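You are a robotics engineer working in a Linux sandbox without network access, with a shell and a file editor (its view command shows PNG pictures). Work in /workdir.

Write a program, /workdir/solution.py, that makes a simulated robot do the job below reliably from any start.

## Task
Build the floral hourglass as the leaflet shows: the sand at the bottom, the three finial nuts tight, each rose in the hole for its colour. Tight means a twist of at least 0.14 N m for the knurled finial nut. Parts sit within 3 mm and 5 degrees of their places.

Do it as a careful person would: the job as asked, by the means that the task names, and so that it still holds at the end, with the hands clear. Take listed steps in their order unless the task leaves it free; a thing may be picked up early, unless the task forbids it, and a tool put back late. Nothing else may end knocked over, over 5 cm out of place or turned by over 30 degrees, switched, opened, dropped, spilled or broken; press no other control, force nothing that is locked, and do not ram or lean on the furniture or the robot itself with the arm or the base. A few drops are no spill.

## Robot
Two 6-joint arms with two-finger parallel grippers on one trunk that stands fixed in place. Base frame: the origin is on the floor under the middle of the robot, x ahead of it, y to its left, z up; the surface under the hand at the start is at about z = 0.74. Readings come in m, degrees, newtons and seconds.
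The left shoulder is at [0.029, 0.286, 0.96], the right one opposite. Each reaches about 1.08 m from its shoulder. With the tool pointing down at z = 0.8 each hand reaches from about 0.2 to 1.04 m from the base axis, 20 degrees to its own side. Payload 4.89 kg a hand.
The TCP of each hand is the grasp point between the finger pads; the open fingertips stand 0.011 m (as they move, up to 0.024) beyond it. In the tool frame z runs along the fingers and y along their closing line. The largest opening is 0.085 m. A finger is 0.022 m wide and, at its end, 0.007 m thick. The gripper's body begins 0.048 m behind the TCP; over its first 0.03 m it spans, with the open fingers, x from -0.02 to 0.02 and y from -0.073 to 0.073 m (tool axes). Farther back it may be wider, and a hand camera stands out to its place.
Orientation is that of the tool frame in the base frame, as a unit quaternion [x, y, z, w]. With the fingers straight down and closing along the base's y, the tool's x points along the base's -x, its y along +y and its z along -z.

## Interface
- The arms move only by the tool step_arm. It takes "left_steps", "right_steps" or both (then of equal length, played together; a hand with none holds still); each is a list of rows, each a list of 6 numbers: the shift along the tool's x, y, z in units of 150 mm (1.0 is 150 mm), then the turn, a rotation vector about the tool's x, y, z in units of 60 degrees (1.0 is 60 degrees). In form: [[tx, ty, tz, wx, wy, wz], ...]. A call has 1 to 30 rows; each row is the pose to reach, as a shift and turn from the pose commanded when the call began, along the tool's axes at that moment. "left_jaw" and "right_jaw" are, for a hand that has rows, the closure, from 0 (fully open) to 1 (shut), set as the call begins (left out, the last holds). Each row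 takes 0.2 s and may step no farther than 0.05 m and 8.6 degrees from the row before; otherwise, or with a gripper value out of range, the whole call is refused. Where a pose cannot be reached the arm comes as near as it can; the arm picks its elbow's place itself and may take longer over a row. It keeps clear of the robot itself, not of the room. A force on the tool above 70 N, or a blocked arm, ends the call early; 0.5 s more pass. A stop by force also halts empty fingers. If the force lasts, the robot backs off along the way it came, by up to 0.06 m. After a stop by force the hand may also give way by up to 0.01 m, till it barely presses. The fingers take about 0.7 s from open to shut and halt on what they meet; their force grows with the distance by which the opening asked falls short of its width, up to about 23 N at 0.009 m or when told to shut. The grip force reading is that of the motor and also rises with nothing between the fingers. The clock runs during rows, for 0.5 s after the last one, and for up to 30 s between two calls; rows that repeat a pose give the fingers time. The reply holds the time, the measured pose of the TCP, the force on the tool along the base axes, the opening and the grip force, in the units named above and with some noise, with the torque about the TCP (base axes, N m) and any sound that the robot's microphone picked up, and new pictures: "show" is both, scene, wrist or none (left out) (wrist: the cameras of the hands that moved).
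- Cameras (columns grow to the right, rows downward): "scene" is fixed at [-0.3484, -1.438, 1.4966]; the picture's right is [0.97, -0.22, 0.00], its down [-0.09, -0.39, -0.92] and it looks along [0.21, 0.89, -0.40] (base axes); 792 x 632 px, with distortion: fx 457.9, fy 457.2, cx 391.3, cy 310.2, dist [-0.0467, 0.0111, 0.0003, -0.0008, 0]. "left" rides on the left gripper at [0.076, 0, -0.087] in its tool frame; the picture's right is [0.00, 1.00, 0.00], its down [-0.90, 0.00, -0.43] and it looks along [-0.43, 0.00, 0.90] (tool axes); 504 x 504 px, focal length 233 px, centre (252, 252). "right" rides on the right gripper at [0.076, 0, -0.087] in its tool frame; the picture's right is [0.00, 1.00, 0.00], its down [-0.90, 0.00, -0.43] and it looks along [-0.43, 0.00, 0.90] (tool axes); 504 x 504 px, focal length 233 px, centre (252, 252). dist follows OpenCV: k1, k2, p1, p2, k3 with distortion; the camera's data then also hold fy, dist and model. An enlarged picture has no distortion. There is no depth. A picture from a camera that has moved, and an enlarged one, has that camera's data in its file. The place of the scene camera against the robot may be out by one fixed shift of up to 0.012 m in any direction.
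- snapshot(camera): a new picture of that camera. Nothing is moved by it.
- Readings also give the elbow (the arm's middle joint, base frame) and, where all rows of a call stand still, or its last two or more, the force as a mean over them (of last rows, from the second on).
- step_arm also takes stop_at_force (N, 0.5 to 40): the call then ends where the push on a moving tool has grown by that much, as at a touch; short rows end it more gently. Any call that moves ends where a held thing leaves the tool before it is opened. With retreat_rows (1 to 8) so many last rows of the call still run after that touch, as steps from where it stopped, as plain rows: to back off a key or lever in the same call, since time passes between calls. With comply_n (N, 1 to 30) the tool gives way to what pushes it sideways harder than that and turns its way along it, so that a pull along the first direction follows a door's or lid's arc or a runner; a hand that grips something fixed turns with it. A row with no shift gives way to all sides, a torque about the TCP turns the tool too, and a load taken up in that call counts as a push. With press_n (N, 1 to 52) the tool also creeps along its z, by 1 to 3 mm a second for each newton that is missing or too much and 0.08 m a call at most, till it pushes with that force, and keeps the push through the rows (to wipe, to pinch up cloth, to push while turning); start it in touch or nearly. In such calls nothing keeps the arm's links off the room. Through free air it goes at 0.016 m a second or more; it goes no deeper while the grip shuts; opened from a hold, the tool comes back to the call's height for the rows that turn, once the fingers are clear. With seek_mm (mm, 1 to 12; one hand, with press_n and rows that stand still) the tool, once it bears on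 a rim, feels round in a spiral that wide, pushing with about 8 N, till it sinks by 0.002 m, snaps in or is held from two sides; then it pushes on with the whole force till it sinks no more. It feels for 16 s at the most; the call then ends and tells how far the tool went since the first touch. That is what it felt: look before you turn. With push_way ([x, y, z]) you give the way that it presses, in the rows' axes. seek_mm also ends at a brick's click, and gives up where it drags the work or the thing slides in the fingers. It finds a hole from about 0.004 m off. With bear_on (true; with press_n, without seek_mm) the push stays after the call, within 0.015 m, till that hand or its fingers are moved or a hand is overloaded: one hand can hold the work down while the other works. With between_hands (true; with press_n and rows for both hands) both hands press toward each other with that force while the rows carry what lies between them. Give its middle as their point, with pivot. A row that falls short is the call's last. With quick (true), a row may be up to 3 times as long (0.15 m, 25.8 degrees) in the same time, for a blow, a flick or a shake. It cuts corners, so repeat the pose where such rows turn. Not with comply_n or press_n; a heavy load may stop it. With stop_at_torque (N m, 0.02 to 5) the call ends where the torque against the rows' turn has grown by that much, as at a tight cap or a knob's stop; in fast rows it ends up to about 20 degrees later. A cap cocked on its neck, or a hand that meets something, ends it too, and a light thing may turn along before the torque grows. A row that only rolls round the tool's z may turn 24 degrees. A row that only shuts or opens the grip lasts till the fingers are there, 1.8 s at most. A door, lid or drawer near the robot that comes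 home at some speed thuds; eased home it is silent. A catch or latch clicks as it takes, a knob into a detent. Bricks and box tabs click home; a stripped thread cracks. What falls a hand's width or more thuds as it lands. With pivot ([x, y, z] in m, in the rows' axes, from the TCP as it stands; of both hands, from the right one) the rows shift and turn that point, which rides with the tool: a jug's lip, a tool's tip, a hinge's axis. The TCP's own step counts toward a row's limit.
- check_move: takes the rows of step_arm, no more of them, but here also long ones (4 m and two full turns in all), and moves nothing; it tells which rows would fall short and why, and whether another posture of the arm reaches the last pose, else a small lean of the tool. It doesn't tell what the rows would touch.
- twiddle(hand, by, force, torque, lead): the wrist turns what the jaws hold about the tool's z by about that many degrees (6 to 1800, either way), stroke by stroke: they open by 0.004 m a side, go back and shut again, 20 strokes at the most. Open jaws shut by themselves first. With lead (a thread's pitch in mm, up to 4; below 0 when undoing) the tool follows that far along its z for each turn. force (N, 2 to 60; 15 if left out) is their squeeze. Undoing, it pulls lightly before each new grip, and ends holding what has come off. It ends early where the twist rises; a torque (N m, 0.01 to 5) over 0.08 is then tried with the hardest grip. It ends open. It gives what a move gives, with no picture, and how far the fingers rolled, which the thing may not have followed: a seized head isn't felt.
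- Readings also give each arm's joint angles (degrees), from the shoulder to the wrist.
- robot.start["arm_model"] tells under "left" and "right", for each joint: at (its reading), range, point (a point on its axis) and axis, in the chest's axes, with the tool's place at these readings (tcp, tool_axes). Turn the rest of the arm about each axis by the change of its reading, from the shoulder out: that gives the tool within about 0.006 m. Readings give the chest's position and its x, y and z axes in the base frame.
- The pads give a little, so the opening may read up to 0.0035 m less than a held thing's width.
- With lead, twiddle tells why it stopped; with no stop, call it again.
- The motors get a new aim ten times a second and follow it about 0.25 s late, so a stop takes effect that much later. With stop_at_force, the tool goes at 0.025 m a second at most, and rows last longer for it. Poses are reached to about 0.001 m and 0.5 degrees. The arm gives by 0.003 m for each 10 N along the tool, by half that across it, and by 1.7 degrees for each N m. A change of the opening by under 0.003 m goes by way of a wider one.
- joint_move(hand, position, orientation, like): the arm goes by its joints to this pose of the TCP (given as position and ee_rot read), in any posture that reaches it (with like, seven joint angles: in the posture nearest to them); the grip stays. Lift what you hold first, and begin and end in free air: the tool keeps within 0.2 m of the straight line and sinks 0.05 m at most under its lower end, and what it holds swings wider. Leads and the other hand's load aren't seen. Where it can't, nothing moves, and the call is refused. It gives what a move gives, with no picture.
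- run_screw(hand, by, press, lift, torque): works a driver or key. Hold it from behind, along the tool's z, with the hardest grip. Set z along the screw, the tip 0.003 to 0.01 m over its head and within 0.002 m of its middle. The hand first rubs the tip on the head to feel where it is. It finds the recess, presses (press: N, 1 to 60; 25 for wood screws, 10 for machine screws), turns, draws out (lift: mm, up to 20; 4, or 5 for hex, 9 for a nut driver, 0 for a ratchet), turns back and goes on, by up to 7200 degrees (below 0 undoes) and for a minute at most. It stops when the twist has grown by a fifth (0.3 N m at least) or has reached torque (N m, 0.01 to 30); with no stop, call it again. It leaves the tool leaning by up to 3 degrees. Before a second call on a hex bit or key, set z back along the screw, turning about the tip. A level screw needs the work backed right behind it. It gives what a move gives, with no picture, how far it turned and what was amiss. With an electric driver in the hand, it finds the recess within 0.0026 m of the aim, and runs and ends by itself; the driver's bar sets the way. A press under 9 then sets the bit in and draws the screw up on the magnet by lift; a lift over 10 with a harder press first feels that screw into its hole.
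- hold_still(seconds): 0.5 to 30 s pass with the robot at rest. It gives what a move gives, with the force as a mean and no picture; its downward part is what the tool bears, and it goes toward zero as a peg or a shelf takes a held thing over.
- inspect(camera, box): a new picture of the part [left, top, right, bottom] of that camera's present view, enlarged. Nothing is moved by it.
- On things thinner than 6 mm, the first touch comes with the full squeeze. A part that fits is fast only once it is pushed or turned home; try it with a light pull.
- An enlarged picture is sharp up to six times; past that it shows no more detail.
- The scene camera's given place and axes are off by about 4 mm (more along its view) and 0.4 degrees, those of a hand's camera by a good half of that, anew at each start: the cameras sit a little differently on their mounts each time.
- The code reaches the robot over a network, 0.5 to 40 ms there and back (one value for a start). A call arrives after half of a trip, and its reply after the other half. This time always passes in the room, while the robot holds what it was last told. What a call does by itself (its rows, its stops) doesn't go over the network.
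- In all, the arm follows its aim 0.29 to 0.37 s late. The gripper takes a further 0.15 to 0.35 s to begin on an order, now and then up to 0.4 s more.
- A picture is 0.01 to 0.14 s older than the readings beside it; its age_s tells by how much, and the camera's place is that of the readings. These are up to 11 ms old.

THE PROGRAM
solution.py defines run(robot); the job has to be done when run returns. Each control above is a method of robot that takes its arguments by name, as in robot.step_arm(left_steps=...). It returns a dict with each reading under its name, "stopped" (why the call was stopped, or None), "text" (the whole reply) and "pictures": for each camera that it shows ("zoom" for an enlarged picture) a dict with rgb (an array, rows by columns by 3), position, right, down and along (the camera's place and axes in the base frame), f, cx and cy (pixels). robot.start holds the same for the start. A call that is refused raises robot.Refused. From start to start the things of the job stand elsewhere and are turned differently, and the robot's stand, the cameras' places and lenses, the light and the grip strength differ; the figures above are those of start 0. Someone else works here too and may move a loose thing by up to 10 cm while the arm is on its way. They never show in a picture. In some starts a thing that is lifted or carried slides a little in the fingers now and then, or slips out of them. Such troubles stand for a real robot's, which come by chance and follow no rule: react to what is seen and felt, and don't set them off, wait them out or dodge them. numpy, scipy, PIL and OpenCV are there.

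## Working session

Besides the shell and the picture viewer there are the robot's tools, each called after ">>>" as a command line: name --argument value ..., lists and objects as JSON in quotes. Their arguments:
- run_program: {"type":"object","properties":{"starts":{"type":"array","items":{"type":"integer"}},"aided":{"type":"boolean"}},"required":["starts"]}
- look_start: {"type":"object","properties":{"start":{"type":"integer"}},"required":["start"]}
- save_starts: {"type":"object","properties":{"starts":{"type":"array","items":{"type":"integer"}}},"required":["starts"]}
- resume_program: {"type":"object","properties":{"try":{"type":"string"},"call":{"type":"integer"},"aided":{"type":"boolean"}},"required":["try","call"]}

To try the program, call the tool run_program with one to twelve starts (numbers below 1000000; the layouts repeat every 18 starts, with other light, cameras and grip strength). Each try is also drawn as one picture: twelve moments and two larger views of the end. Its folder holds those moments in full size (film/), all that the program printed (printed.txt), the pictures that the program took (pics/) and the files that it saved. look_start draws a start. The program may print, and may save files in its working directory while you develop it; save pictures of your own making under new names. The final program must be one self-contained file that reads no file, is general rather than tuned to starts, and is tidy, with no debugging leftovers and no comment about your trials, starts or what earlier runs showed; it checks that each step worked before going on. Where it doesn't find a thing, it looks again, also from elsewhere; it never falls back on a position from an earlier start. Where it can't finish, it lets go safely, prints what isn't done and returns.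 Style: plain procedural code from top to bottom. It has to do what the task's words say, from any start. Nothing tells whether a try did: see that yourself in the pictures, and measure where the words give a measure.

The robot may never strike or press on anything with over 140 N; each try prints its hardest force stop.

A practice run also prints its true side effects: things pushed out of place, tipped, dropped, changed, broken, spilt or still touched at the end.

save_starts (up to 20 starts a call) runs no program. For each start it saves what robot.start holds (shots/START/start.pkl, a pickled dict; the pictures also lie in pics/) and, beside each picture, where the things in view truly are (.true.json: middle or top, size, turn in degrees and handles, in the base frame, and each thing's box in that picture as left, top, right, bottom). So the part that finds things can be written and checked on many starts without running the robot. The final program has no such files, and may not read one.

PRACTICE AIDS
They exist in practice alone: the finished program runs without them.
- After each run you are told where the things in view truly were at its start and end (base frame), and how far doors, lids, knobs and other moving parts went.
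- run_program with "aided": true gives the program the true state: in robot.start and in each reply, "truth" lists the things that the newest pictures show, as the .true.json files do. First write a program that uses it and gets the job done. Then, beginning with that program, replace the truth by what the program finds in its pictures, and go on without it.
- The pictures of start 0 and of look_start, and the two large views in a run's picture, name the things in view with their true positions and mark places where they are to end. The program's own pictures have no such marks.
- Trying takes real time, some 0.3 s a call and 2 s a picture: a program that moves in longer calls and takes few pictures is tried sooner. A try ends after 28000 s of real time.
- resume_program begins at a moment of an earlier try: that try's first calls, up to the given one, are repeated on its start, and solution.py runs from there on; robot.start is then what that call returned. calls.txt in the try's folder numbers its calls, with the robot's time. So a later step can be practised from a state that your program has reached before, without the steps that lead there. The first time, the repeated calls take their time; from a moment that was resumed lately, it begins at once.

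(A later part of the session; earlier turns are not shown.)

View /workdir/m.png

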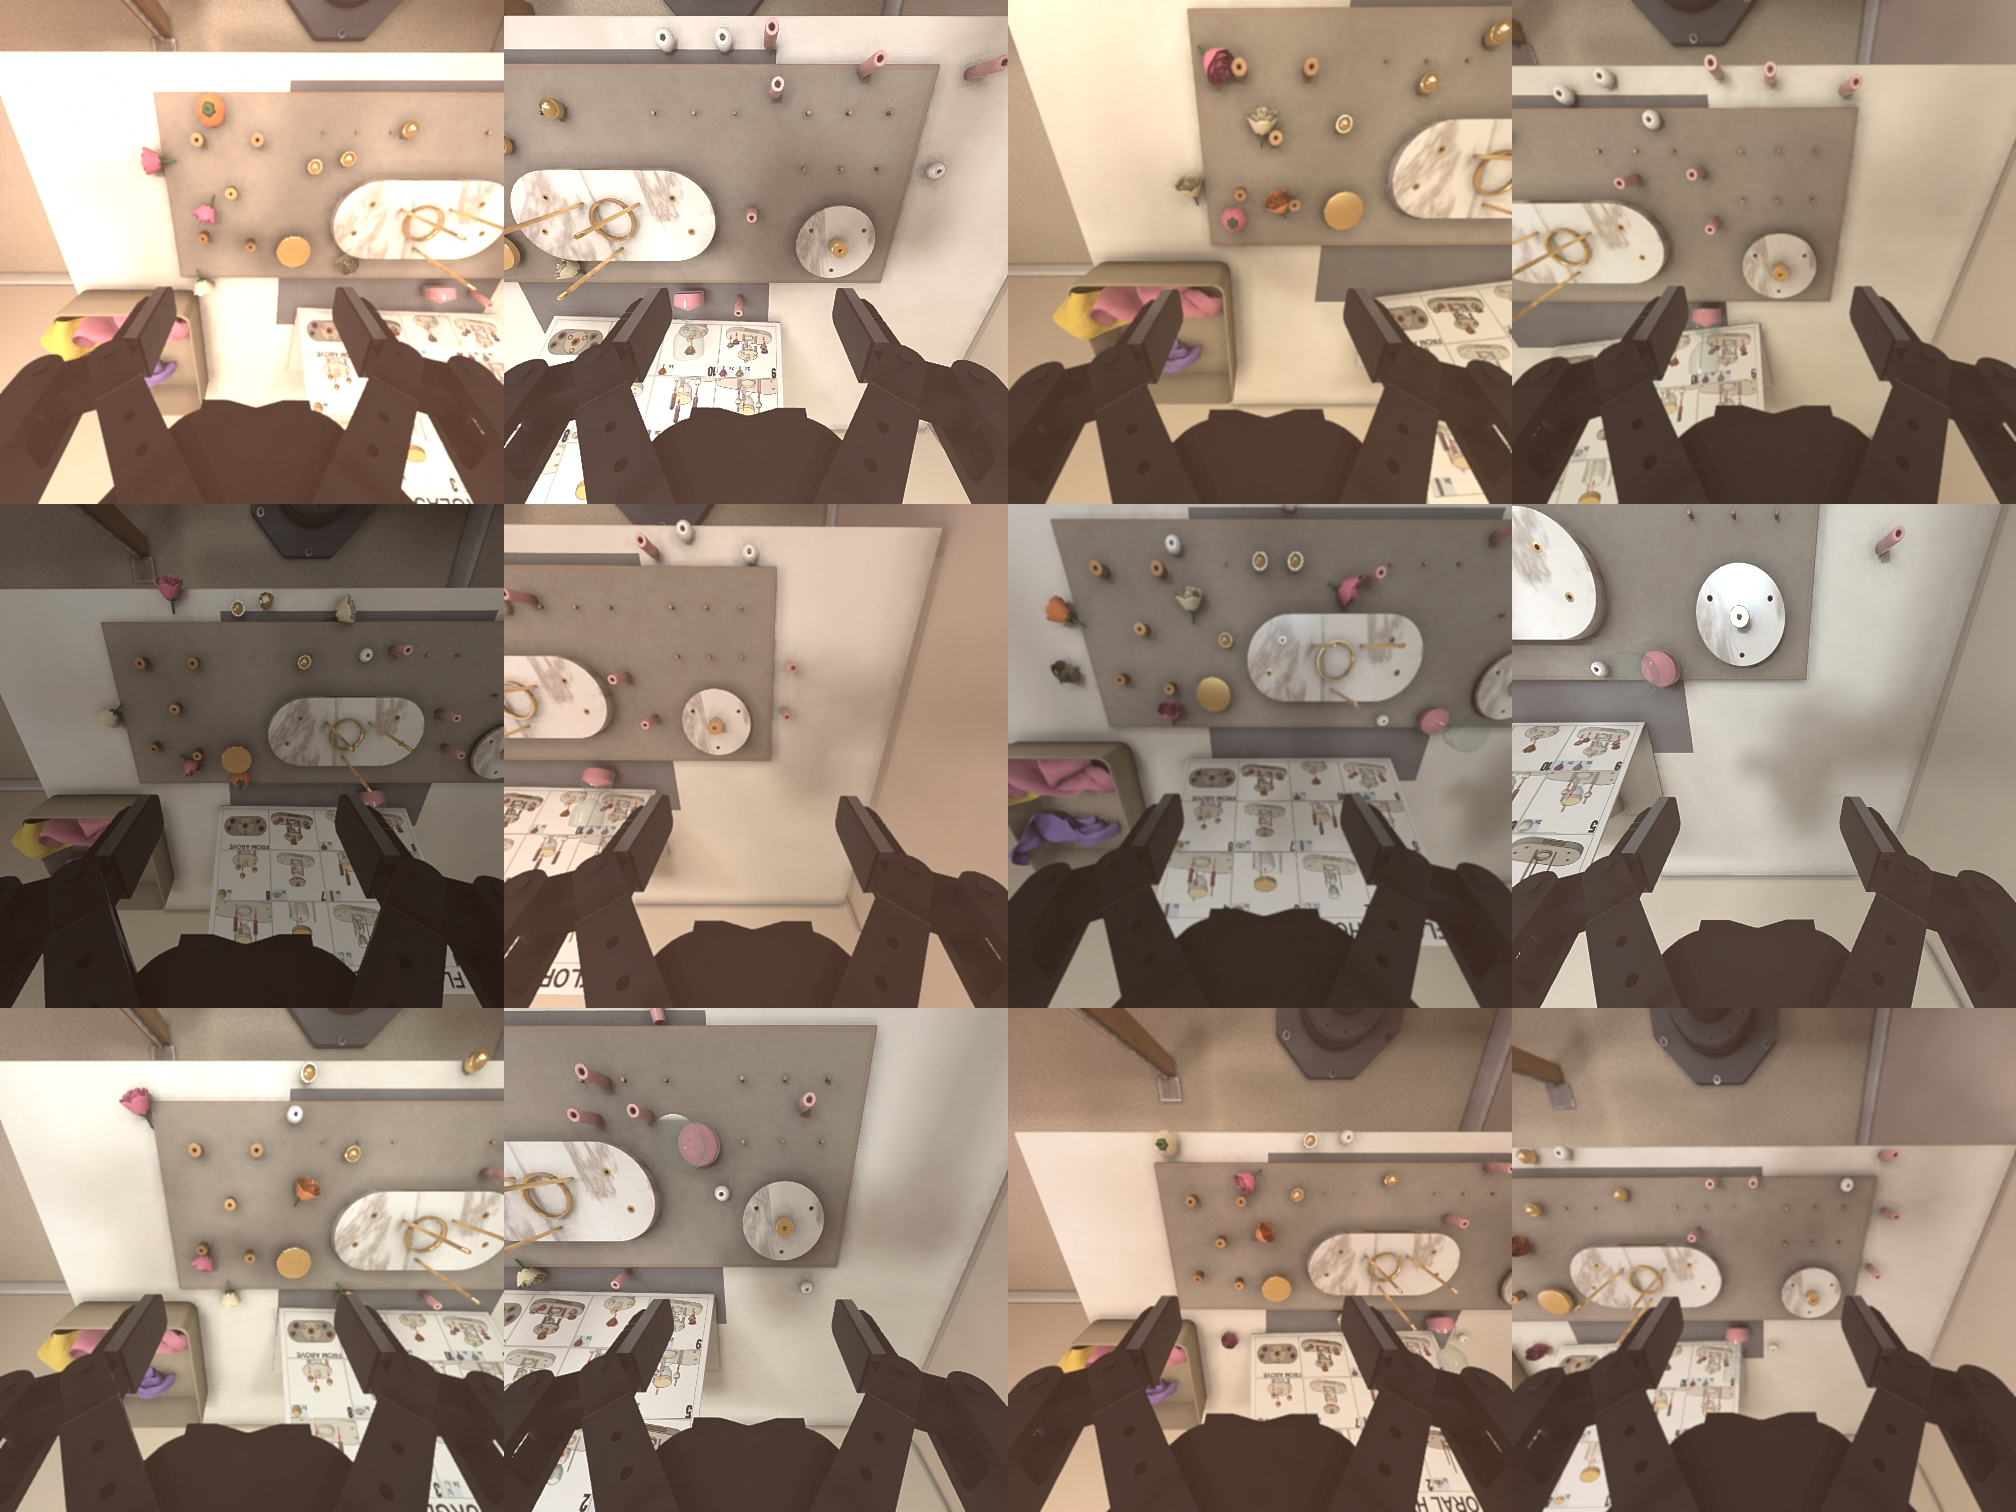

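```bash
cd /workdir; cat > truthsum.py <<'E'
import json,sys,pickle
def truth(s):
    T={}
    for c in ['scene','left','right']:
        for t in json.load(open(f'shots/{s}/pics/000_{c}.true.json'))['things']:
            T[(t['name'],tuple(t.get('centre',t.get('top'))))]=t
    return [T[k] for k in sorted(T)]
if __name__=='__main__':
  for s in map(int,sys.argv[1:]):
    print('START',s)
    last=None
    for t in truth(s):
        n=t['name'].split(); n=n[0][:2]+n[-1][:3]
        if n!=last: print(' |',n,end=' ')
        last=n
        print('(%d,%d,%d t%d)'%(*[round(1000*x) for x in t['centre']],t['tilt']),end='')
    print()
E
python3 truthsum.py 6 7 8 9 10 11 12 13 14 15 16 17
python3 -c "
from PIL import Image
for n,r in enumerate([range(6,12),range(12,18)]):
  ims=[]
  for s in r:
    a=[Image.open(f'shots/{s}/pics/000_{c}.png') for c in ['right','left']]
    ims+=a
  W=Image.new('RGB',(504*4,380*3))
  for i,m in enumerate(ims): W.paste(m.crop((0,0,504,380)),(504*(i%4),380*(i//4)))
  W.save(f'm{n}.png')
"
```

```text
START 6
 | brcup (733,-250,764 t0) | crhea (571,-414,760 t65)(811,-512,751 t65) | flsle (473,322,746 t90)(677,180,771 t0)(716,389,762 t0)(780,99,771 t0)(819,18,762 t0)(827,162,762 t0) | labea (484,101,748 t0)(585,200,757 t0)(774,-88,757 t0) | mapla (718,265,775 t0) | pihea (578,-486,751 t65)(776,-352,760 t65) | sagla (759,161,801 t0)
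START 7
 | brcup (783,-250,764 t0) | crhea (681,-508,752 t64)(686,-445,761 t64) | flsle (515,88,762 t0)(627,88,771 t0)(628,255,771 t0)(646,163,771 t0)(694,118,771 t0)(872,260,746 t90) | labea (536,237,748 t0)(550,309,757 t0)(699,358,757 t0) | mapla (768,265,775 t0) | pihea (579,-299,773 t180)(642,-336,760 t65) | sagla (847,11,801 t0)
START 8
 | brcup (633,-250,764 t0) | crhea (388,-415,751 t65)(719,-408,756 t76) | flsle (374,102,762 t0)(461,299,771 t0)(464,-3,771 t0)(519,271,771 t0)(717,182,762 t0)(724,228,746 t90) | labea (389,378,748 t0)(411,122,757 t0)(493,195,757 t0) | mapla (618,265,775 t0) | pihea (451,-101,774 t180)(492,-297,761 t64) | sagla (543,129,801 t0)
START 9
 | brcup (833,-250,764 t0) | crhea (602,-58,761 t64)(803,-481,752 t64) | flsle (595,383,762 t0)(603,296,771 t0)(609,167,771 t0)(625,14,771 t0)(628,331,771 t0)(684,90,771 t0) | labea (684,-28,757 t0)(712,196,757 t0)(733,345,757 t0) | mapla (818,265,775 t0) | pihea (893,-380,757 t56)(909,-115,752 t64) | sagla (953,90,786 t60)
START 10
 | brcup (533,-250,764 t0) | crhea (339,-454,757 t56)(355,-280,760 t65) | flsle (309,-43,771 t0)(426,181,771 t0)(461,383,746 t90)(640,157,762 t0) | knnut (267,-145,751 t0)(333,-162,760 t0) | labea (267,-207,748 t0)(496,132,757 t0) | mapla (518,265,775 t0) | orhea (582,-438,760 t66) | pihea (405,-296,760 t65)(585,-279,773 t180) | sagla (579,134,801 t0)
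START 11
 | brcup (733,-250,764 t0) | crhea (629,-494,752 t64)(635,-265,761 t64) | flsle (463,129,762 t0)(479,25,762 t0)(601,271,771 t0)(629,382,762 t0)(669,131,771 t0)(737,355,771 t0) | labea (510,355,757 t0)(620,171,757 t0)(793,124,757 t0) | mapla (718,265,775 t0) | pihea (644,-407,761 t64)(786,-434,773 t180) | sagla (858,59,789 t55)
START 12
 | brcup (733,-250,764 t0) | crhea (779,-392,760 t65)(820,-135,751 t65) | flsle (469,289,762 t0)(520,-40,771 t0)(602,403,762 t0)(603,126,771 t0)(641,145,771 t0)(673,377,762 t0) | labea (483,214,748 t0)(599,314,757 t0)(789,147,757 t0) | mapla (718,265,775 t0) | pihea (532,-210,760 t65)(691,-387,760 t65) | sagla (708,157,801 t0)
START 13
 | brcup (733,-250,764 t0) | crhea (562,-465,756 t78)(721,-445,760 t66) | flsle (469,214,762 t0)(487,381,762 t0)(528,390,762 t0)(566,145,771 t0)(632,293,771 t0)(805,134,762 t0) | labea (505,-126,757 t0)(618,160,757 t0)(812,-162,748 t0) | mapla (718,265,775 t0) | pihea (649,-280,760 t65)(802,-276,756 t77) | sagla (855,16,790 t52)
START 14
 | brcup (733,-250,764 t0) | crhea (649,-296,760 t65)(811,-385,751 t65) | flsle (486,220,762 t0)(513,277,771 t0)(529,308,771 t0)(576,348,771 t0)(590,36,771 t0)(618,378,762 t0) | labea (474,311,748 t0)(595,217,757 t0)(824,63,748 t0) | mapla (718,265,775 t0) | pihea (592,-456,757 t55)(782,-152,760 t65) | sagla (733,150,801 t0)
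START 15
 | brcup (733,-250,764 t0) | crhea (626,-436,773 t180)(808,-387,752 t64) | flsle (468,251,762 t0)(469,110,762 t0)(525,259,771 t0)(596,120,771 t0)(607,419,762 t0)(678,356,771 t0) | labea (466,-87,748 t0)(474,170,748 t0)(712,137,757 t0) | mapla (718,265,775 t0) | pihea (663,-495,751 t65)(811,-199,751 t65) | sagla (783,154,801 t0)
START 16
 | brcup (733,-250,764 t0) | crhea (710,-369,760 t65)(743,-504,751 t65) | flsle (472,335,762 t0)(557,-90,771 t0)(568,352,771 t0)(685,388,762 t0)(821,179,746 t90)(826,240,762 t0) | labea (468,231,748 t0)(614,248,757 t0)(810,-140,748 t0) | mapla (718,265,775 t0) | pihea (488,-403,751 t65)(630,-322,760 t65) | sagla (663,154,801 t0)
START 17
 | brcup (683,-250,764 t0) | crhea (462,-394,759 t62)(757,-385,756 t77) | flsle (422,87,746 t90)(431,311,762 t0)(479,221,771 t0)(530,214,771 t0)(531,323,771 t0)(596,184,771 t0) | labea (490,-19,757 t0)(492,387,748 t0)(535,-142,757 t0) | mapla (668,265,775 t0) | pihea (423,-99,751 t65)(605,-499,752 t64) | sagla (737,137,801 t0)
```

View /workdir/m0.png

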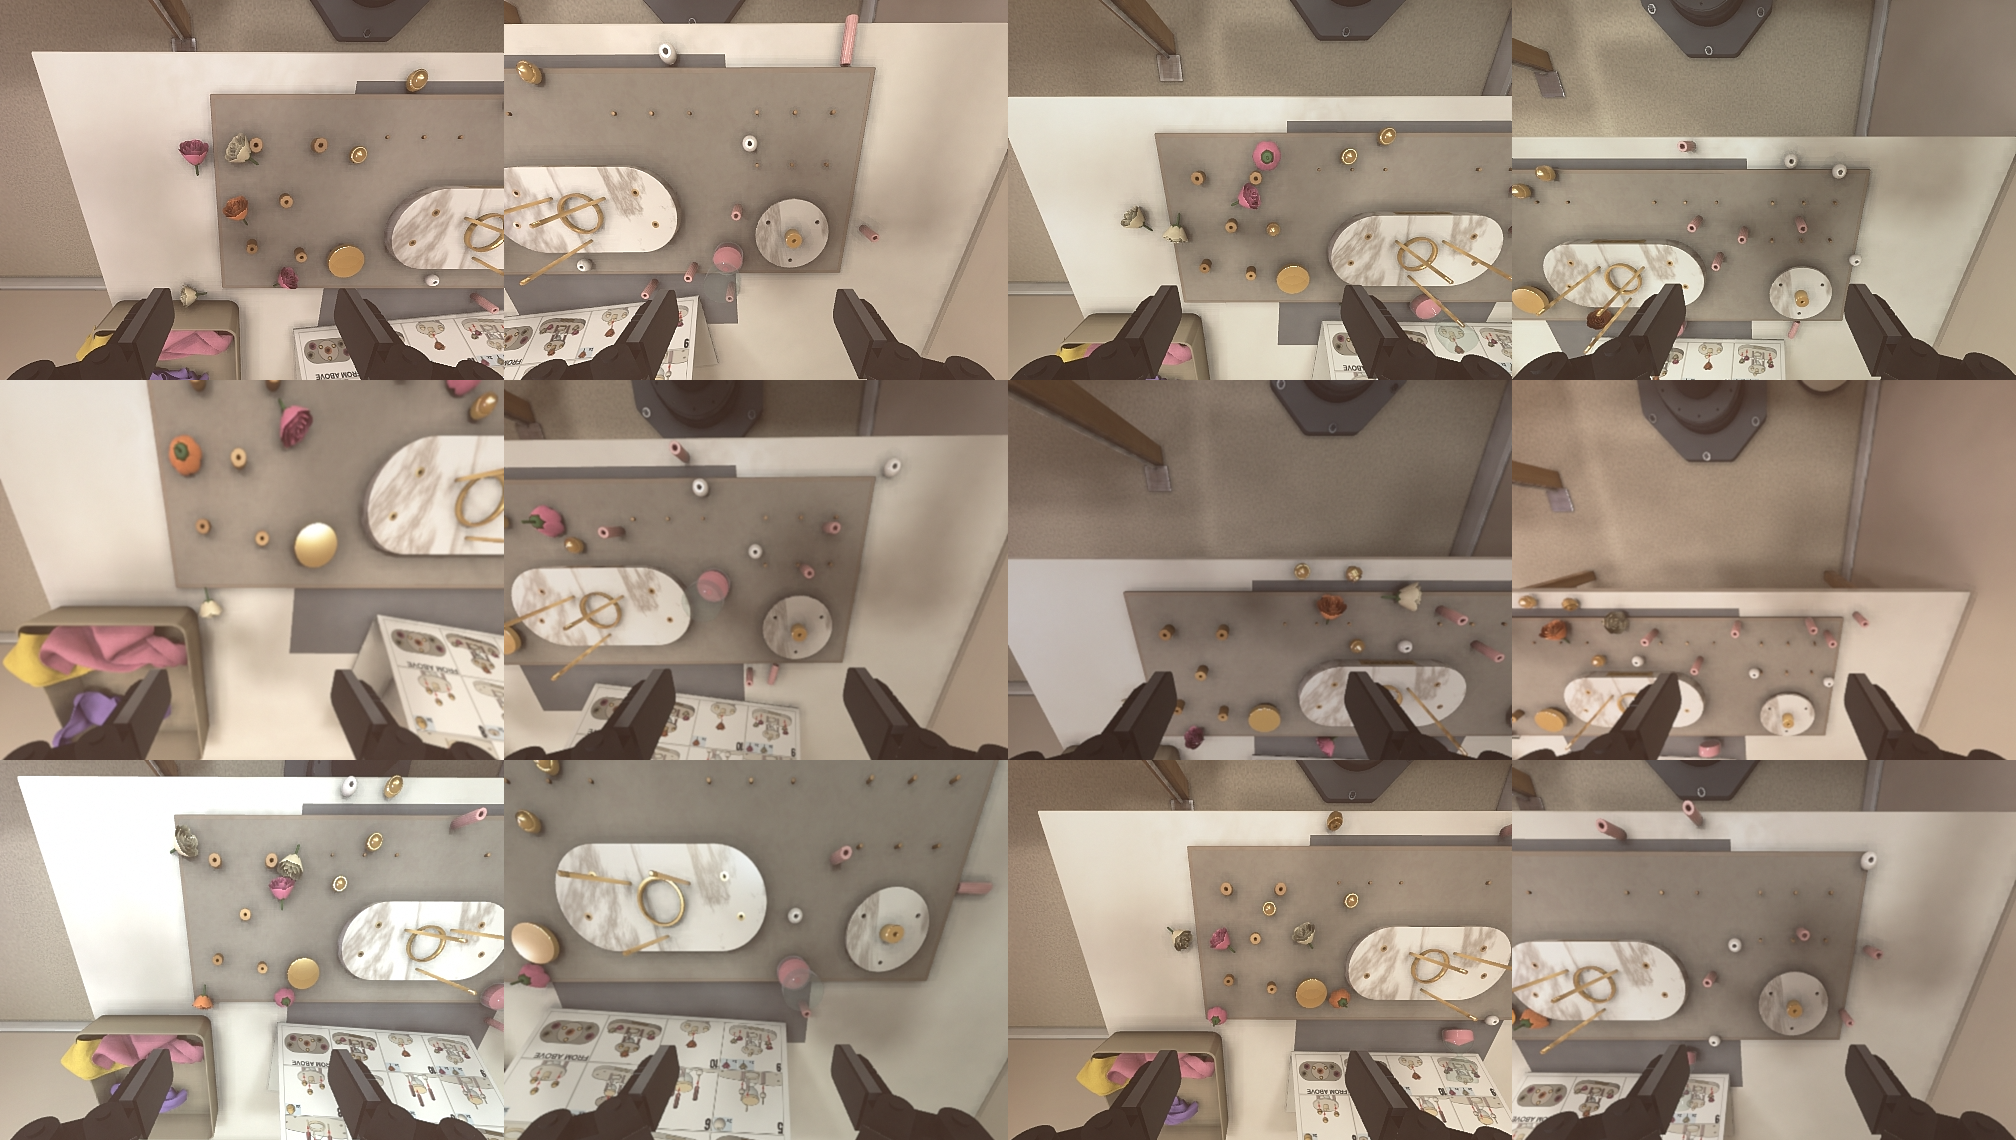

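View /workdir/m1.png

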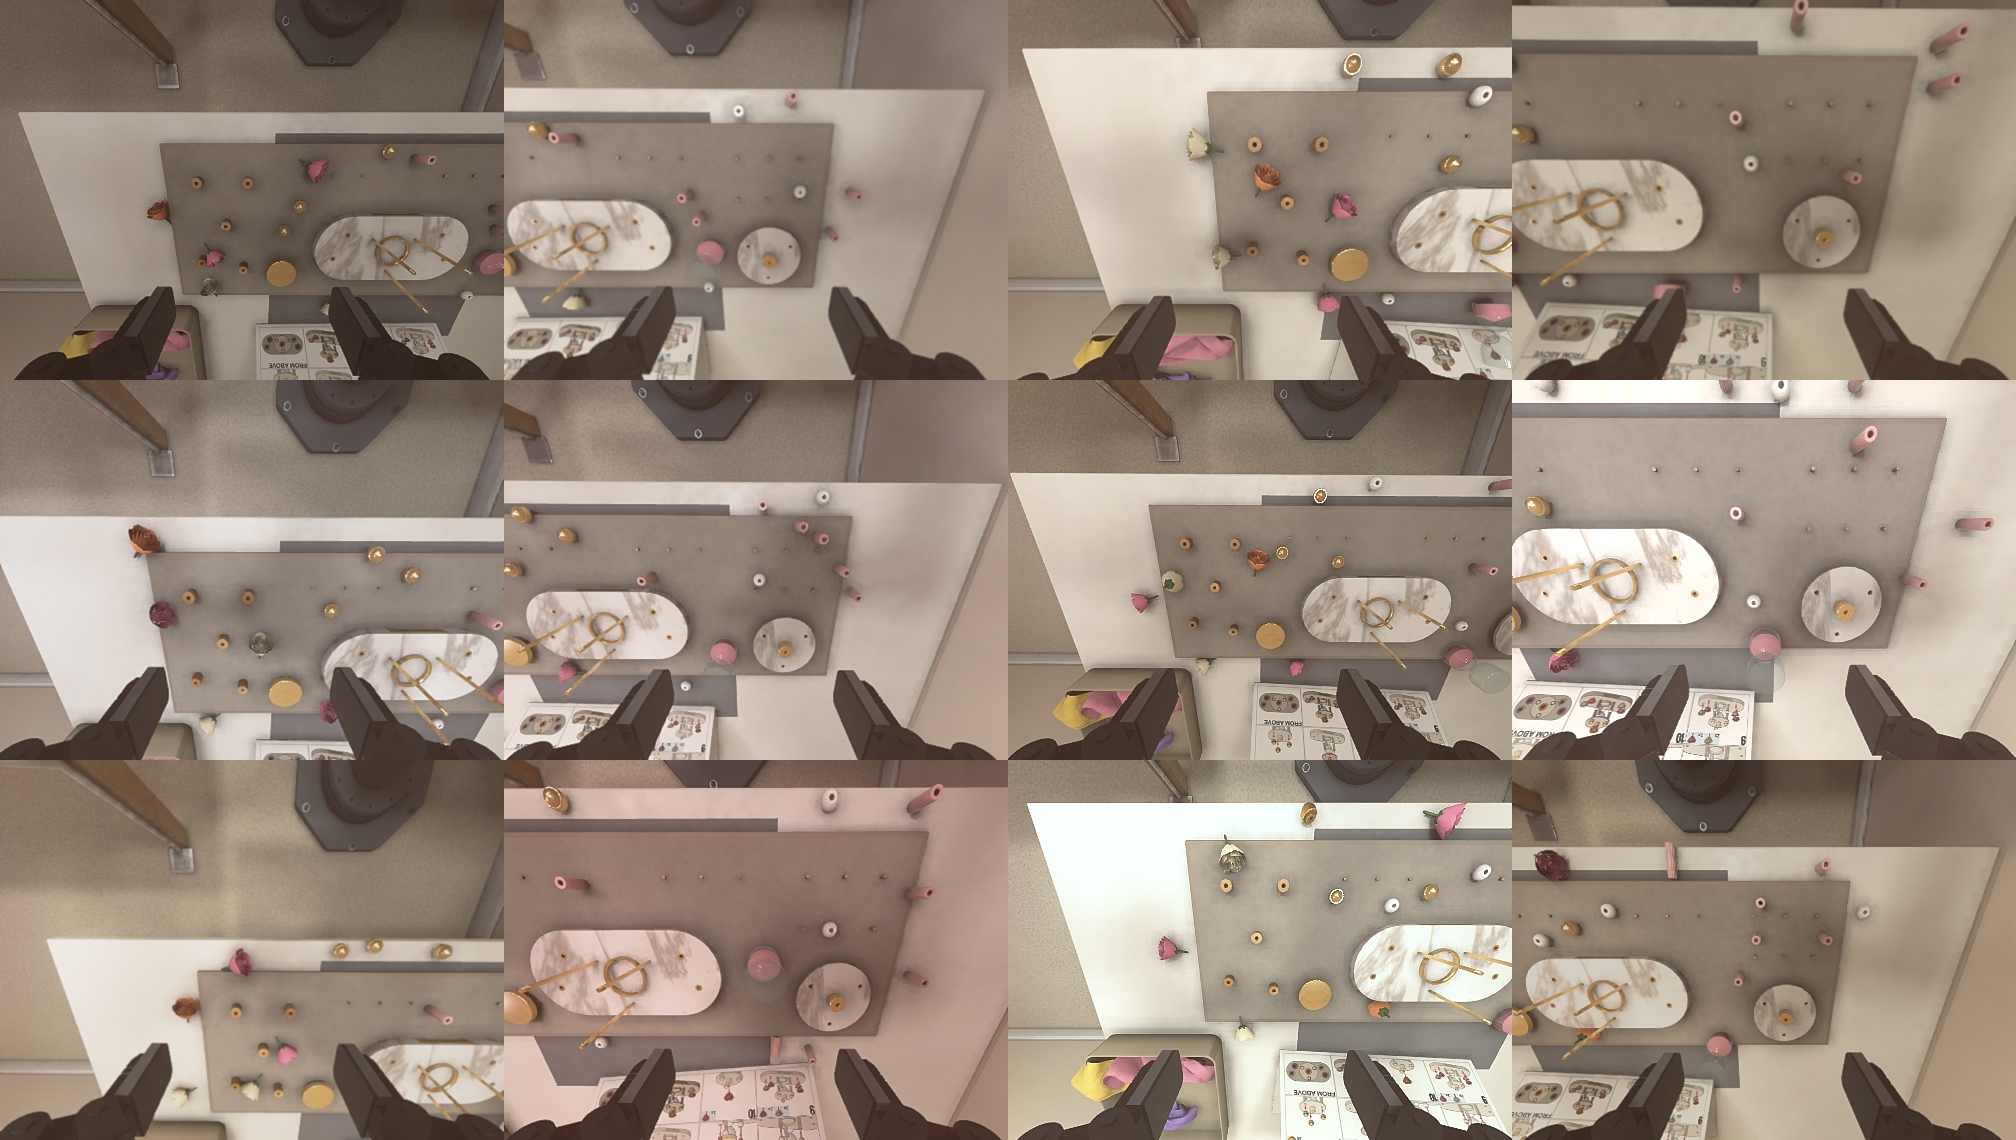

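```bash
cd /workdir; mkdir -p dev; cat > dev/lib0.py <<'E'
import numpy as np, cv2, pickle, time
from scipy.spatial.transform import Rotation as Rot
from PIL import Image
S={}
def Rz(a): return Rot.from_euler('z',a,degrees=True).as_matrix()
def Ry(a): return Rot.from_euler('y',a,degrees=True).as_matrix()
def Rx(a): return Rot.from_euler('x',a,degrees=True).as_matrix()
DOWN=np.diag([-1.,1,-1])
def ori(yaw=0,pitch=0):
    return Rz(yaw)@Ry(-pitch)@DOWN
def init(robot):
    S['robot']=robot; S['r']=robot.start
    for h in('left','right'): S[h]=meas(h)
def meas(h):
    r=S['r']; return np.array(r[h+'_position']),Rot.from_quat(r[h+'_ee_rot']).as_matrix()
def move(h,p=None,R=None,jaw=None,step=0.045,astep=8,hold=0,**kw):
    p0,R0=S[h]
    p=p0 if p is None else np.array(p,float); R=R0 if R is None else R
    w=Rot.from_matrix(R0.T@R).as_rotvec(); d=R0.T@(p-p0)
    n=max(1,int(np.ceil(np.linalg.norm(d)/step)),int(np.ceil(np.degrees(np.linalg.norm(w))/astep)))
    if n+hold>30:
        move(h,(p+p0)/2,R0@Rot.from_rotvec(w/2).as_matrix(),jaw,step,astep,0,**kw)
        if S['r']['stopped']: return S['r']
        return move(h,p,R,jaw,step,astep,hold,**kw)
    rows=[list(np.r_[d*t/0.15,np.degrees(w)*t/60]) for t in list(np.arange(1,n+1)/n)+[1]*hold]
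    a={h+'_steps':[[float(x) for x in r] for r in rows]}
    if jaw is not None: a[h+'_jaw']=jaw
    r=S['robot'].step_arm(**a,**kw); S['r']=r
    S[h]=(p,R)
    if r['stopped']:
        print('STOP',r['stopped']); S[h]=meas(h)
    return r
def campose(c,yaw,look):
    "tool pose with camera at c, heading yaw, looking `look` degrees from straight down"
    R=ori(yaw,look-25.5); return np.array(c)-R@np.array([0.076,0,-0.087]),R
def snap(h): return S['robot'].snapshot(camera=h)['pictures'][h]
def zoom(h,box): return S['robot'].inspect(camera=h,box=[int(x) for x in box])['pictures']['zoom']
def proj(pic,P):
    d=np.array(P)-pic['position']; z=d@pic['along']
    return np.stack([pic['cx']+pic['f']*(d@pic['right'])/z,pic['cy']+pic['f']*(d@pic['down'])/z],-1)
E
cat dev/lib0.py > solution.py; cat >> solution.py <<'E'
def run(robot):
    init(robot)
    print(robot.start.get('truth'))
    move('right',[0.55,-0.45,1.05])
    r=move('left',*campose([0.6,-0.03,1.08],0,45),show='wrist')
    print(r['text']); print(r.keys()); print(r.get('truth'))
    r=move('left',*campose([0.62,-0.03,1.08],0,75),show='wrist')
    for b in ([126,30,378,282],[126,30,252,156],[252,30,378,156],[126,156,252,282],[252,156,378,282]):
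        t=time.time(); z=robot.inspect(camera='left',box=b); print(z['text'],time.time()-t,{k:(v if k!='rgb' else v.shape) for k,v in z['pictures']['zoom'].items()}); print(z.keys())
    r=move('left',*campose([0.40,0,0.98],0,65),show='wrist')
    print(r.get('truth'))
    zoom('left',[140,100,364,324])
E
```

```text
(no output)
```

>>> run_program --starts '[12]' --aided true

```text
start 12: the program ran to its end; ended at 7 s after 10 calls; force stops 0; side effects: none; picture: runs/002_start12/film.png
truly, at the start (base frame, m): sand glass middle [0.708, 0.157, 0.801], turned -167.0 degrees; brass top cup middle [0.733, -0.25, 0.764], turned -90.0 degrees; fluted pillar sleeve middle [0.602, 0.403, 0.762], turned 164.0 degrees; fluted pillar sleeve middle [0.603, 0.126, 0.771], turned 30.0 degrees; large pearl bead middle [0.789, 0.147, 0.757], turned -103.0 degrees; fluted pillar sleeve middle [0.469, 0.289, 0.762], turned 87.0 degrees; fluted pillar sleeve middle [0.52, -0.04, 0.771], turned 49.0 degrees; large pearl bead middle [0.483, 0.214, 0.748], turned 99.0 degrees; fluted pillar sleeve middle [0.673, 0.377, 0.762], turned -154.0 degrees; fluted pillar sleeve middle [0.641, 0.145, 0.771], turned 147.0 degrees; large pearl bead middle [0.599, 0.314, 0.757], turned -169.0 degrees; marble top plate middle [0.718, 0.265, 0.775], turned -90.0 degrees; pink silk rose head middle [0.532, -0.21, 0.76], turned -19.0 degrees; cream silk rose head middle [0.779, -0.392, 0.76], turned 117.0 degrees; pink silk rose head middle [0.691, -0.387, 0.76], turned 71.0 degrees; cream silk rose head middle [0.82, -0.135, 0.751], turned -162.0 degrees
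truly, at the end (base frame, m): sand glass middle [0.708, 0.157, 0.801], turned -167.0 degrees; brass top cup middle [0.733, -0.25, 0.764], turned -90.0 degrees; fluted pillar sleeve middle [0.602, 0.403, 0.762], turned 164.0 degrees; fluted pillar sleeve middle [0.603, 0.126, 0.771], turned 30.0 degrees; large pearl bead middle [0.789, 0.147, 0.757], turned -103.0 degrees; fluted pillar sleeve middle [0.52, -0.04, 0.771], turned 49.0 degrees; fluted pillar sleeve middle [0.673, 0.377, 0.762], turned -154.0 degrees; fluted pillar sleeve middle [0.641, 0.145, 0.771], turned 147.0 degrees; large pearl bead middle [0.599, 0.314, 0.757], turned -169.0 degrees; marble top plate middle [0.718, 0.265, 0.775], turned -90.0 degrees; pink silk rose head middle [0.532, -0.21, 0.76], turned -19.0 degrees; cream silk rose head middle [0.779, -0.392, 0.76], turned 117.0 degrees; pink silk rose head middle [0.691, -0.387, 0.76], turned 71.0 degrees; cream silk rose head middle [0.82, -0.135, 0.751], turned -162.0 degrees; orange silk rose head middle [0.619, -0.472, 0.751], turned 125.0 degrees; knurled finial nut middle [0.509, -0.088, 0.76], turned -146.0 degrees

dict_keys(['stopped', 'text', '4.00 times; it has an f, cx and cy of its own', 'truth', 'pictures'])
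[{'name': 'sand glass', 'centre': [0.708, 0.157, 0.801], 'size': [0.05, 0.05, 0.104], 'yaw': -167.0, 'tilt': 0, 'foot_top_z': [0.749, 0.853]}, {'name': 'brass top cup', 'centre': [0.733, -0.25, 0.764], 'size': [0.058, 0.058, 0.01], 'yaw': -90.0, 'tilt': 0, 'foot_top_z': [0.759, 0.769]}, {'name': 'fluted pillar sleeve', 'centre': [0.602, 0.403, 0.762], 'size': [0.014, 0.014, 0.045], 'yaw': 164.0, 'tilt': 0, 'foot_top_z': [0.74, 0.785]}, {'name': 'fluted pillar sleeve', 'centre': [0.603, 0.126, 0.771], 'size': [0.014, 0.014, 0.045], 'yaw': 30.0, 'tilt': 0, 'foot_top_z': [0.749, 0.794]}, {'name': 'large pearl bead', 'centre': [0.789, 0.147, 0.757], 'size': [0.021, 0.02, 0.017], 'yaw': -103.0, 'tilt': 0, 'foot_top_z': [0.749, 0.766]}, {'name': 'fluted pillar sleeve', 'centre': [0.469, 0.289, 0.762], 'size': [0.014, 0.014, 0.045], 'yaw': 87.0, 'tilt': 0, 'foot_top_z': [0.74, 0.785]}, {'name': 'fluted pillar sleeve', 'centre': [0.52, -0.04, 0.771], 'size': [0.014, 0.014, 0.045], 'yaw': 49.0, 'tilt': 0, 'foot_top_z': [0.749, 0.794]}, {'name': 'large pearl bead', 'centre': [0.483, 0.214, 0.748], 'size': [0.021, 0.02, 0.017], 'yaw': 99.0, 'tilt': 0, 'foot_top_z': [0.74, 0.757]}, {'name': 'fluted pillar sleeve', 'centre': [0.673, 0.377, 0.762], 'size': [0.014, 0.014, 0.045], 'yaw': -154.0, 'tilt': 0, 'foot_top_z': [0.74, 0.785]}, {'name': 'fluted pillar sleeve', 'centre': [0.641, 0.145, 0.771], 'size': [0.014, 0.014, 0.045], 'yaw': 147.0, 'tilt': 0, 'foot_top_z': [0.749, 0.794]}, {'name': 'large pearl bead', 'centre': [0.599, 0.314, 0.757], 'size': [0.021, 0.02, 0.017], 'yaw': -169.0, 'tilt': 0, 'foot_top_z': [0.749, 0.766]}, {'name': 'marble top plate', 'centre': [0.718, 0.265, 0.775], 'size': [0.116, 0.116, 0.028], 'yaw': -90.0, 'tilt': 0, 'foot_top_z': [0.761, 0.789]}, {'name':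 'pink silk rose head', 'centre': [0.532, -0.21, 0.76], 'size': [0.04, 0.04, 0.049], 'yaw': -19.0, 'tilt': 65, 'foot_top_z': [0.728, 0.793]}, {'name': 'cream silk rose head', 'centre': [0.779, -0.392, 0.76], 'size': [0.04, 0.04, 0.049], 'yaw': 117.0, 'tilt': 65, 'foot_top_z': [0.728, 0.793]}, {'name': 'pink silk rose head', 'centre': [0.691, -0.387, 0.76], 'size': [0.04, 0.04, 0.049], 'yaw': 71.0, 'tilt': 65, 'foot_top_z': [0.728, 0.793]}, {'name': 'cream silk rose head', 'centre': [0.82, -0.135, 0.751], 'size': [0.04, 0.04, 0.049], 'yaw': -162.0, 'tilt': 65, 'foot_top_z': [0.719, 0.784]}]
```

```bash
cd /workdir; ls -R runs | head -60; cut -c1-400 runs/002_start12/printed.txt; cat runs/002_start12/calls.txt | cut -c1-200
```

```text
runs:
002_start12

runs/002_start12:
calls.txt
film
film.png
pics
printed.txt
solution.py

runs/002_start12/film:
00_0s.png
01_0s.png
02_0s.png
03_5s.png
04_5s.png
05_5s.png
06_5s.png
07_5s.png
08_5s.png
09_7s.png
10_7s.png
11_7s.png

runs/002_start12/pics:
000_left.json
000_left.png
000_right.json
000_right.png
000_scene.json
000_scene.png
002_left.json
002_left.png
003_left.json
003_left.png
005_zoom.json
005_zoom.png
006_zoom.json
006_zoom.png
007_zoom.json
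007_zoom.png
008_zoom.json
008_zoom.png
009_zoom.json
009_zoom.png
010_left.json
010_left.png
011_zoom.json
011_zoom.png
[{'name': 'sand glass', 'centre': [0.708, 0.157, 0.801], 'size': [0.05, 0.05, 0.104], 'yaw': -167.0, 'tilt': 0, 'foot_top_z': [0.749, 0.853]}, {'name': 'brass top cup', 'centre': [0.733, -0.25, 0.764], 'size': [0.058, 0.058, 0.01], 'yaw': -90.0, 'tilt': 0, 'foot_top_z': [0.759, 0.769]}, {'name': 'fluted pillar sleeve', 'centre': [0.602, 0.403, 0.762], 'size': [0.014, 0.014, 0.045], 'yaw': 164.0, '
clock: 3.6
left_position: [0.7002, -0.0308, 1.0234]
left_ee_rot: [-0.003, 0.986, 0.002, 0.169]
left_wrist_force: [0.2, -0.5, 0.1]
left_wrist_torque: [0.0, 0.03, -0.02]
left_finger_gap: 0.0854
left_finger_force: 0.0
left_joint angles: [28.1, 32.9, 0.0, 71.1, 121.1, 99.2, 27.1]
left_elbow: [0.2603, 0.3064, 1.3158]
right_position: [0.5489, -0.4494, 1.0486]
right_ee_rot: [0.0, 1.0, 0.0, 0.0]
right_wrist_force: [0.0, -0.2, 0.2]
right_wrist_torque: [-0.02, 0.0, 0.0]
right_finger_gap: 0.0852
right_finger_force: 0.1
right_joint angles: [-19.3, -1.3, 0.0, 105.2, 103.9, 90.0, -19.3]
right_elbow: [0.0548, -0.4058, 1.3842]
left joints allow a turn about the tool's z of: [200.0, -140.0]
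chest position: [-0.0001, -0.0, 0.96]
chest axes: [[1.0, -0.0001, 0.0], [0.0001, 1.0, 0.0], [0.0, 0.0, 1.0]]
dict_keys(['stopped', 'text', 'clock', 'left_position', 'left_ee_rot', 'left_wrist_force', 'left_wrist_torque', 'left_finger_gap', 'left_finger_force', 'left_joint angles', 'left_elbow', 'right_position', 'right_ee_rot', 'right_wrist_force', 'right_wrist_torque', 'right_finger_gap', 'right_finger_force', 'right_joint angles', 'right_elbow', "left joints allow a turn about the tool's z of", 'chest 
[{'name': 'sand glass', 'centre': [0.708, 0.157, 0.801], 'size': [0.05, 0.05, 0.104], 'yaw': -167.0, 'tilt': 0, 'foot_top_z': [0.749, 0.853]}, {'name': 'brass top cup', 'centre': [0.733, -0.25, 0.764], 'size': [0.058, 0.058, 0.01], 'yaw': -90.0, 'tilt': 0, 'foot_top_z': [0.759, 0.769]}, {'name': 'fluted pillar sleeve', 'centre': [0.602, 0.403, 0.762], 'size': [0.014, 0.014, 0.045], 'yaw': 164.0, '
2.00 times; it has an f, cx and cy of its own 1.085886001586914 {'position': array([ 0.6197, -0.0311,  1.0808]), 'right': array([ 1.0e-04,  1.0e+00, -1.9e-03]), 'down': array([0.2602, 0.0018, 0.9655]), 'along': array([ 9.655e-01, -6.000e-04, -2.602e-01]), 'f': 465.6, 'cx': 252.0, 'cy': 444.0, 'age_s': 0.092, 'rgb': (504, 504, 3)}
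dict_keys(['stopped', 'text', '2.00 times; it has an f, cx and cy of its own', 'truth', 'pictures'])
4.00 times; it has an f, cx and cy of its own 0.42940235137939453 {'position': array([ 0.6197, -0.0311,  1.0807]), 'right': array([-2.0e-04,  1.0e+00, -1.8e-03]), 'down': array([0.2599, 0.0018, 0.9656]), 'along': array([ 9.656e-01, -2.000e-04, -2.599e-01]), 'f': 931.3, 'cx': 504.0, 'cy': 888.0, 'age_s': 0.079, 'rgb': (504, 504, 3)}
dict_keys(['stopped', 'text', '4.00 times; it has an f, cx and cy of its own', 'truth', 'pictures'])
4.00 times; it has an f, cx and cy of its own 0.4266695976257324 {'position': array([ 0.6197, -0.0312,  1.0807]), 'right': array([-5.0e-04,  1.0e+00, -1.8e-03]), 'down': array([0.2596, 0.0018, 0.9657]), 'along': array([ 0.9657, -0.    , -0.2596]), 'f': 931.3, 'cx': 0.0, 'cy': 888.0, 'age_s': 0.099, 'rgb': (504, 504, 3)}
dict_keys(['stopped', 'text', '4.00 times; it has an f, cx and cy of its own', 'truth', 'pictures'])
4.00 times; it has an f, cx and cy of its own 0.45087575912475586 {'position': array([ 0.6197, -0.0312,  1.0807]), 'right': array([-7.0e-04,  1.0e+00, -1.7e-03]), 'down': array([0.2594, 0.0018, 0.9657]), 'along': array([ 9.657e-01,  3.000e-04, -2.594e-01]), 'f': 931.3, 'cx': 504.0, 'cy': 384.0, 'age_s': 0.085, 'rgb': (504, 504, 3)}
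dict_keys(['stopped', 'text', '4.00 times; it has an f, cx and cy of its own', 'truth', 'pictures'])
4.00 times; it has an f, cx and cy of its own 0.41145992279052734 {'position': array([ 0.6197, -0.0311,  1.0807]), 'right': array([-0.001 ,  1.    , -0.0017]), 'down': array([0.2591, 0.0018, 0.9658]), 'along': array([ 9.658e-01,  6.000e-04, -2.591e-01]), 'f': 931.3, 'cx': 0.0, 'cy': 384.0, 'age_s': 0.082, 'rgb': (504, 504, 3)}
dict_keys(['stopped', 'text', '4.00 times; it has an f, cx and cy of its own', 'truth', 'pictures'])
[{'name': 'sand glass', 'centre': [0.708, 0.157, 0.801], 'size': [0.05, 0.05, 0.104], 'yaw': -167.0, 'tilt': 0, 'foot_top_z': [0.749, 0.853]}, {'name': 'brass top cup', 'centre': [0.733, -0.25, 0.764], 'size': [0.058, 0.058, 0.01], 'yaw': -90.0, 'tilt': 0, 'foot_top_z': [0.759, 0.769]}, {'name': 'fluted pillar sleeve', 'centre': [0.602, 0.403, 0.762], 'size': [0.014, 0.014, 0.045], 'yaw': 164.0, '
1 1.5 s step_arm
2 3.6 s step_arm
3 5.1 s step_arm
4 5.2 s inspect
5 5.2 s inspect
6 5.2 s inspect
7 5.2 s inspect
8 5.2 s inspect
9 7.2 s step_arm
10 7.2 s inspect
```

View /workdir/runs/002_start12/film.png

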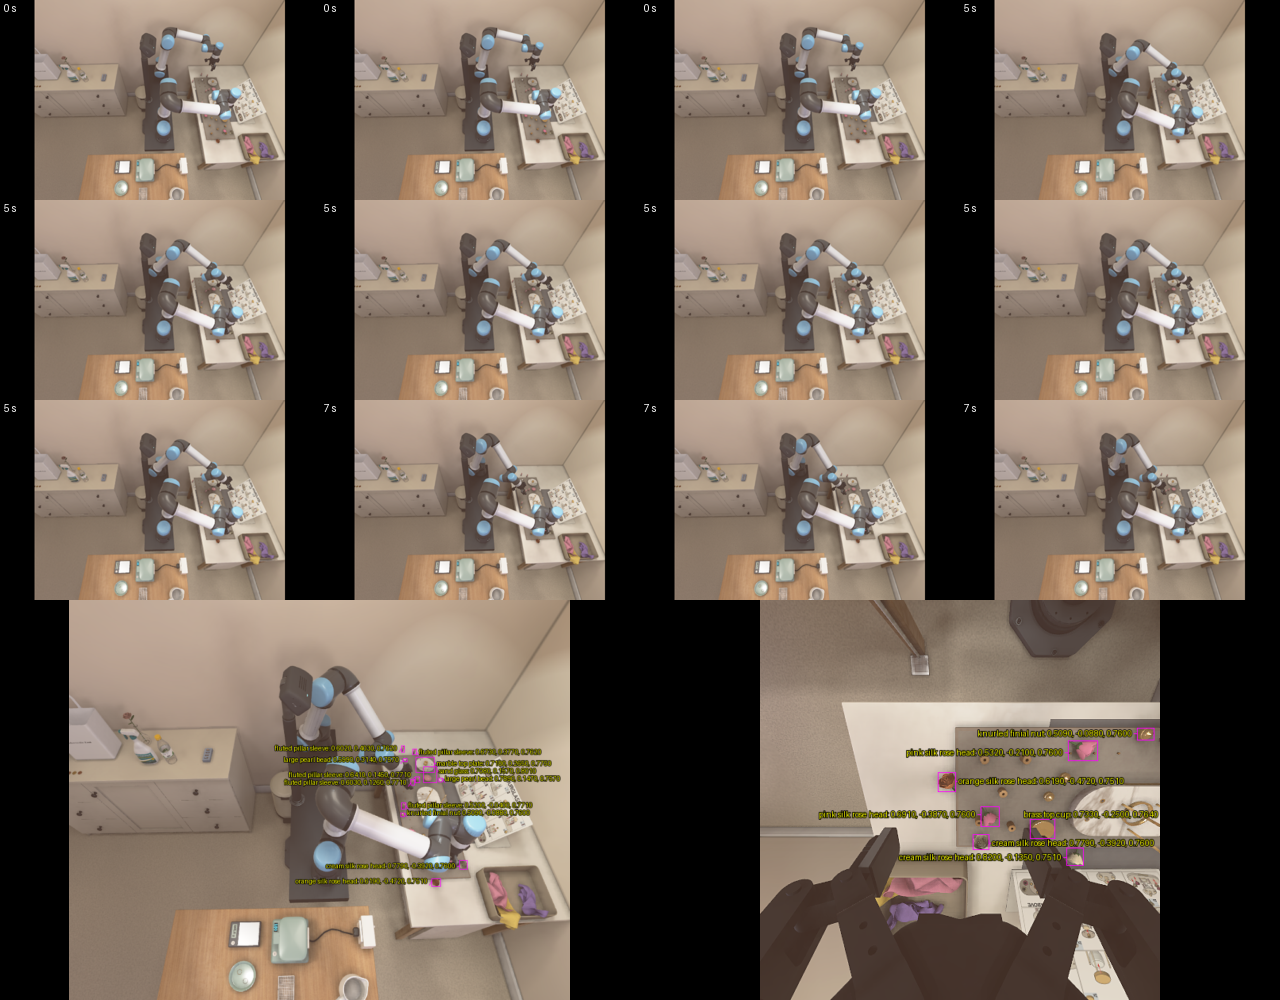

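```bash
cd /workdir; cat > mont.py <<'E'
import sys
from PIL import Image
def mont(files,cols,out='m.png',rot=False,size=None):
    ims=[Image.open(f).convert('RGB') if isinstance(f,str) else Image.fromarray(f) for f in files]
    if rot: ims=[m.rotate(180) for m in ims]
    if size: ims=[m.resize((size,size*m.height//m.width)) for m in ims]
    w,h=ims[0].size; W=Image.new('RGB',(w*cols,h*((len(ims)+cols-1)//cols)))
    for i,m in enumerate(ims): W.paste(m,(w*(i%cols),h*(i//cols)))
    W.save(out)
if __name__=='__main__':
    mont(sys.argv[4:],int(sys.argv[1]),rot=sys.argv[2]=='r',size=int(sys.argv[3]))
E
P=runs/002_start12/pics; python3 mont.py 4 r 0 $P/009_zoom.png $P/008_zoom.png $P/005_zoom.png $P/003_left.png $P/007_zoom.png $P/006_zoom.png $P/010_left.png $P/011_zoom.png
```

```text
(no output)
```

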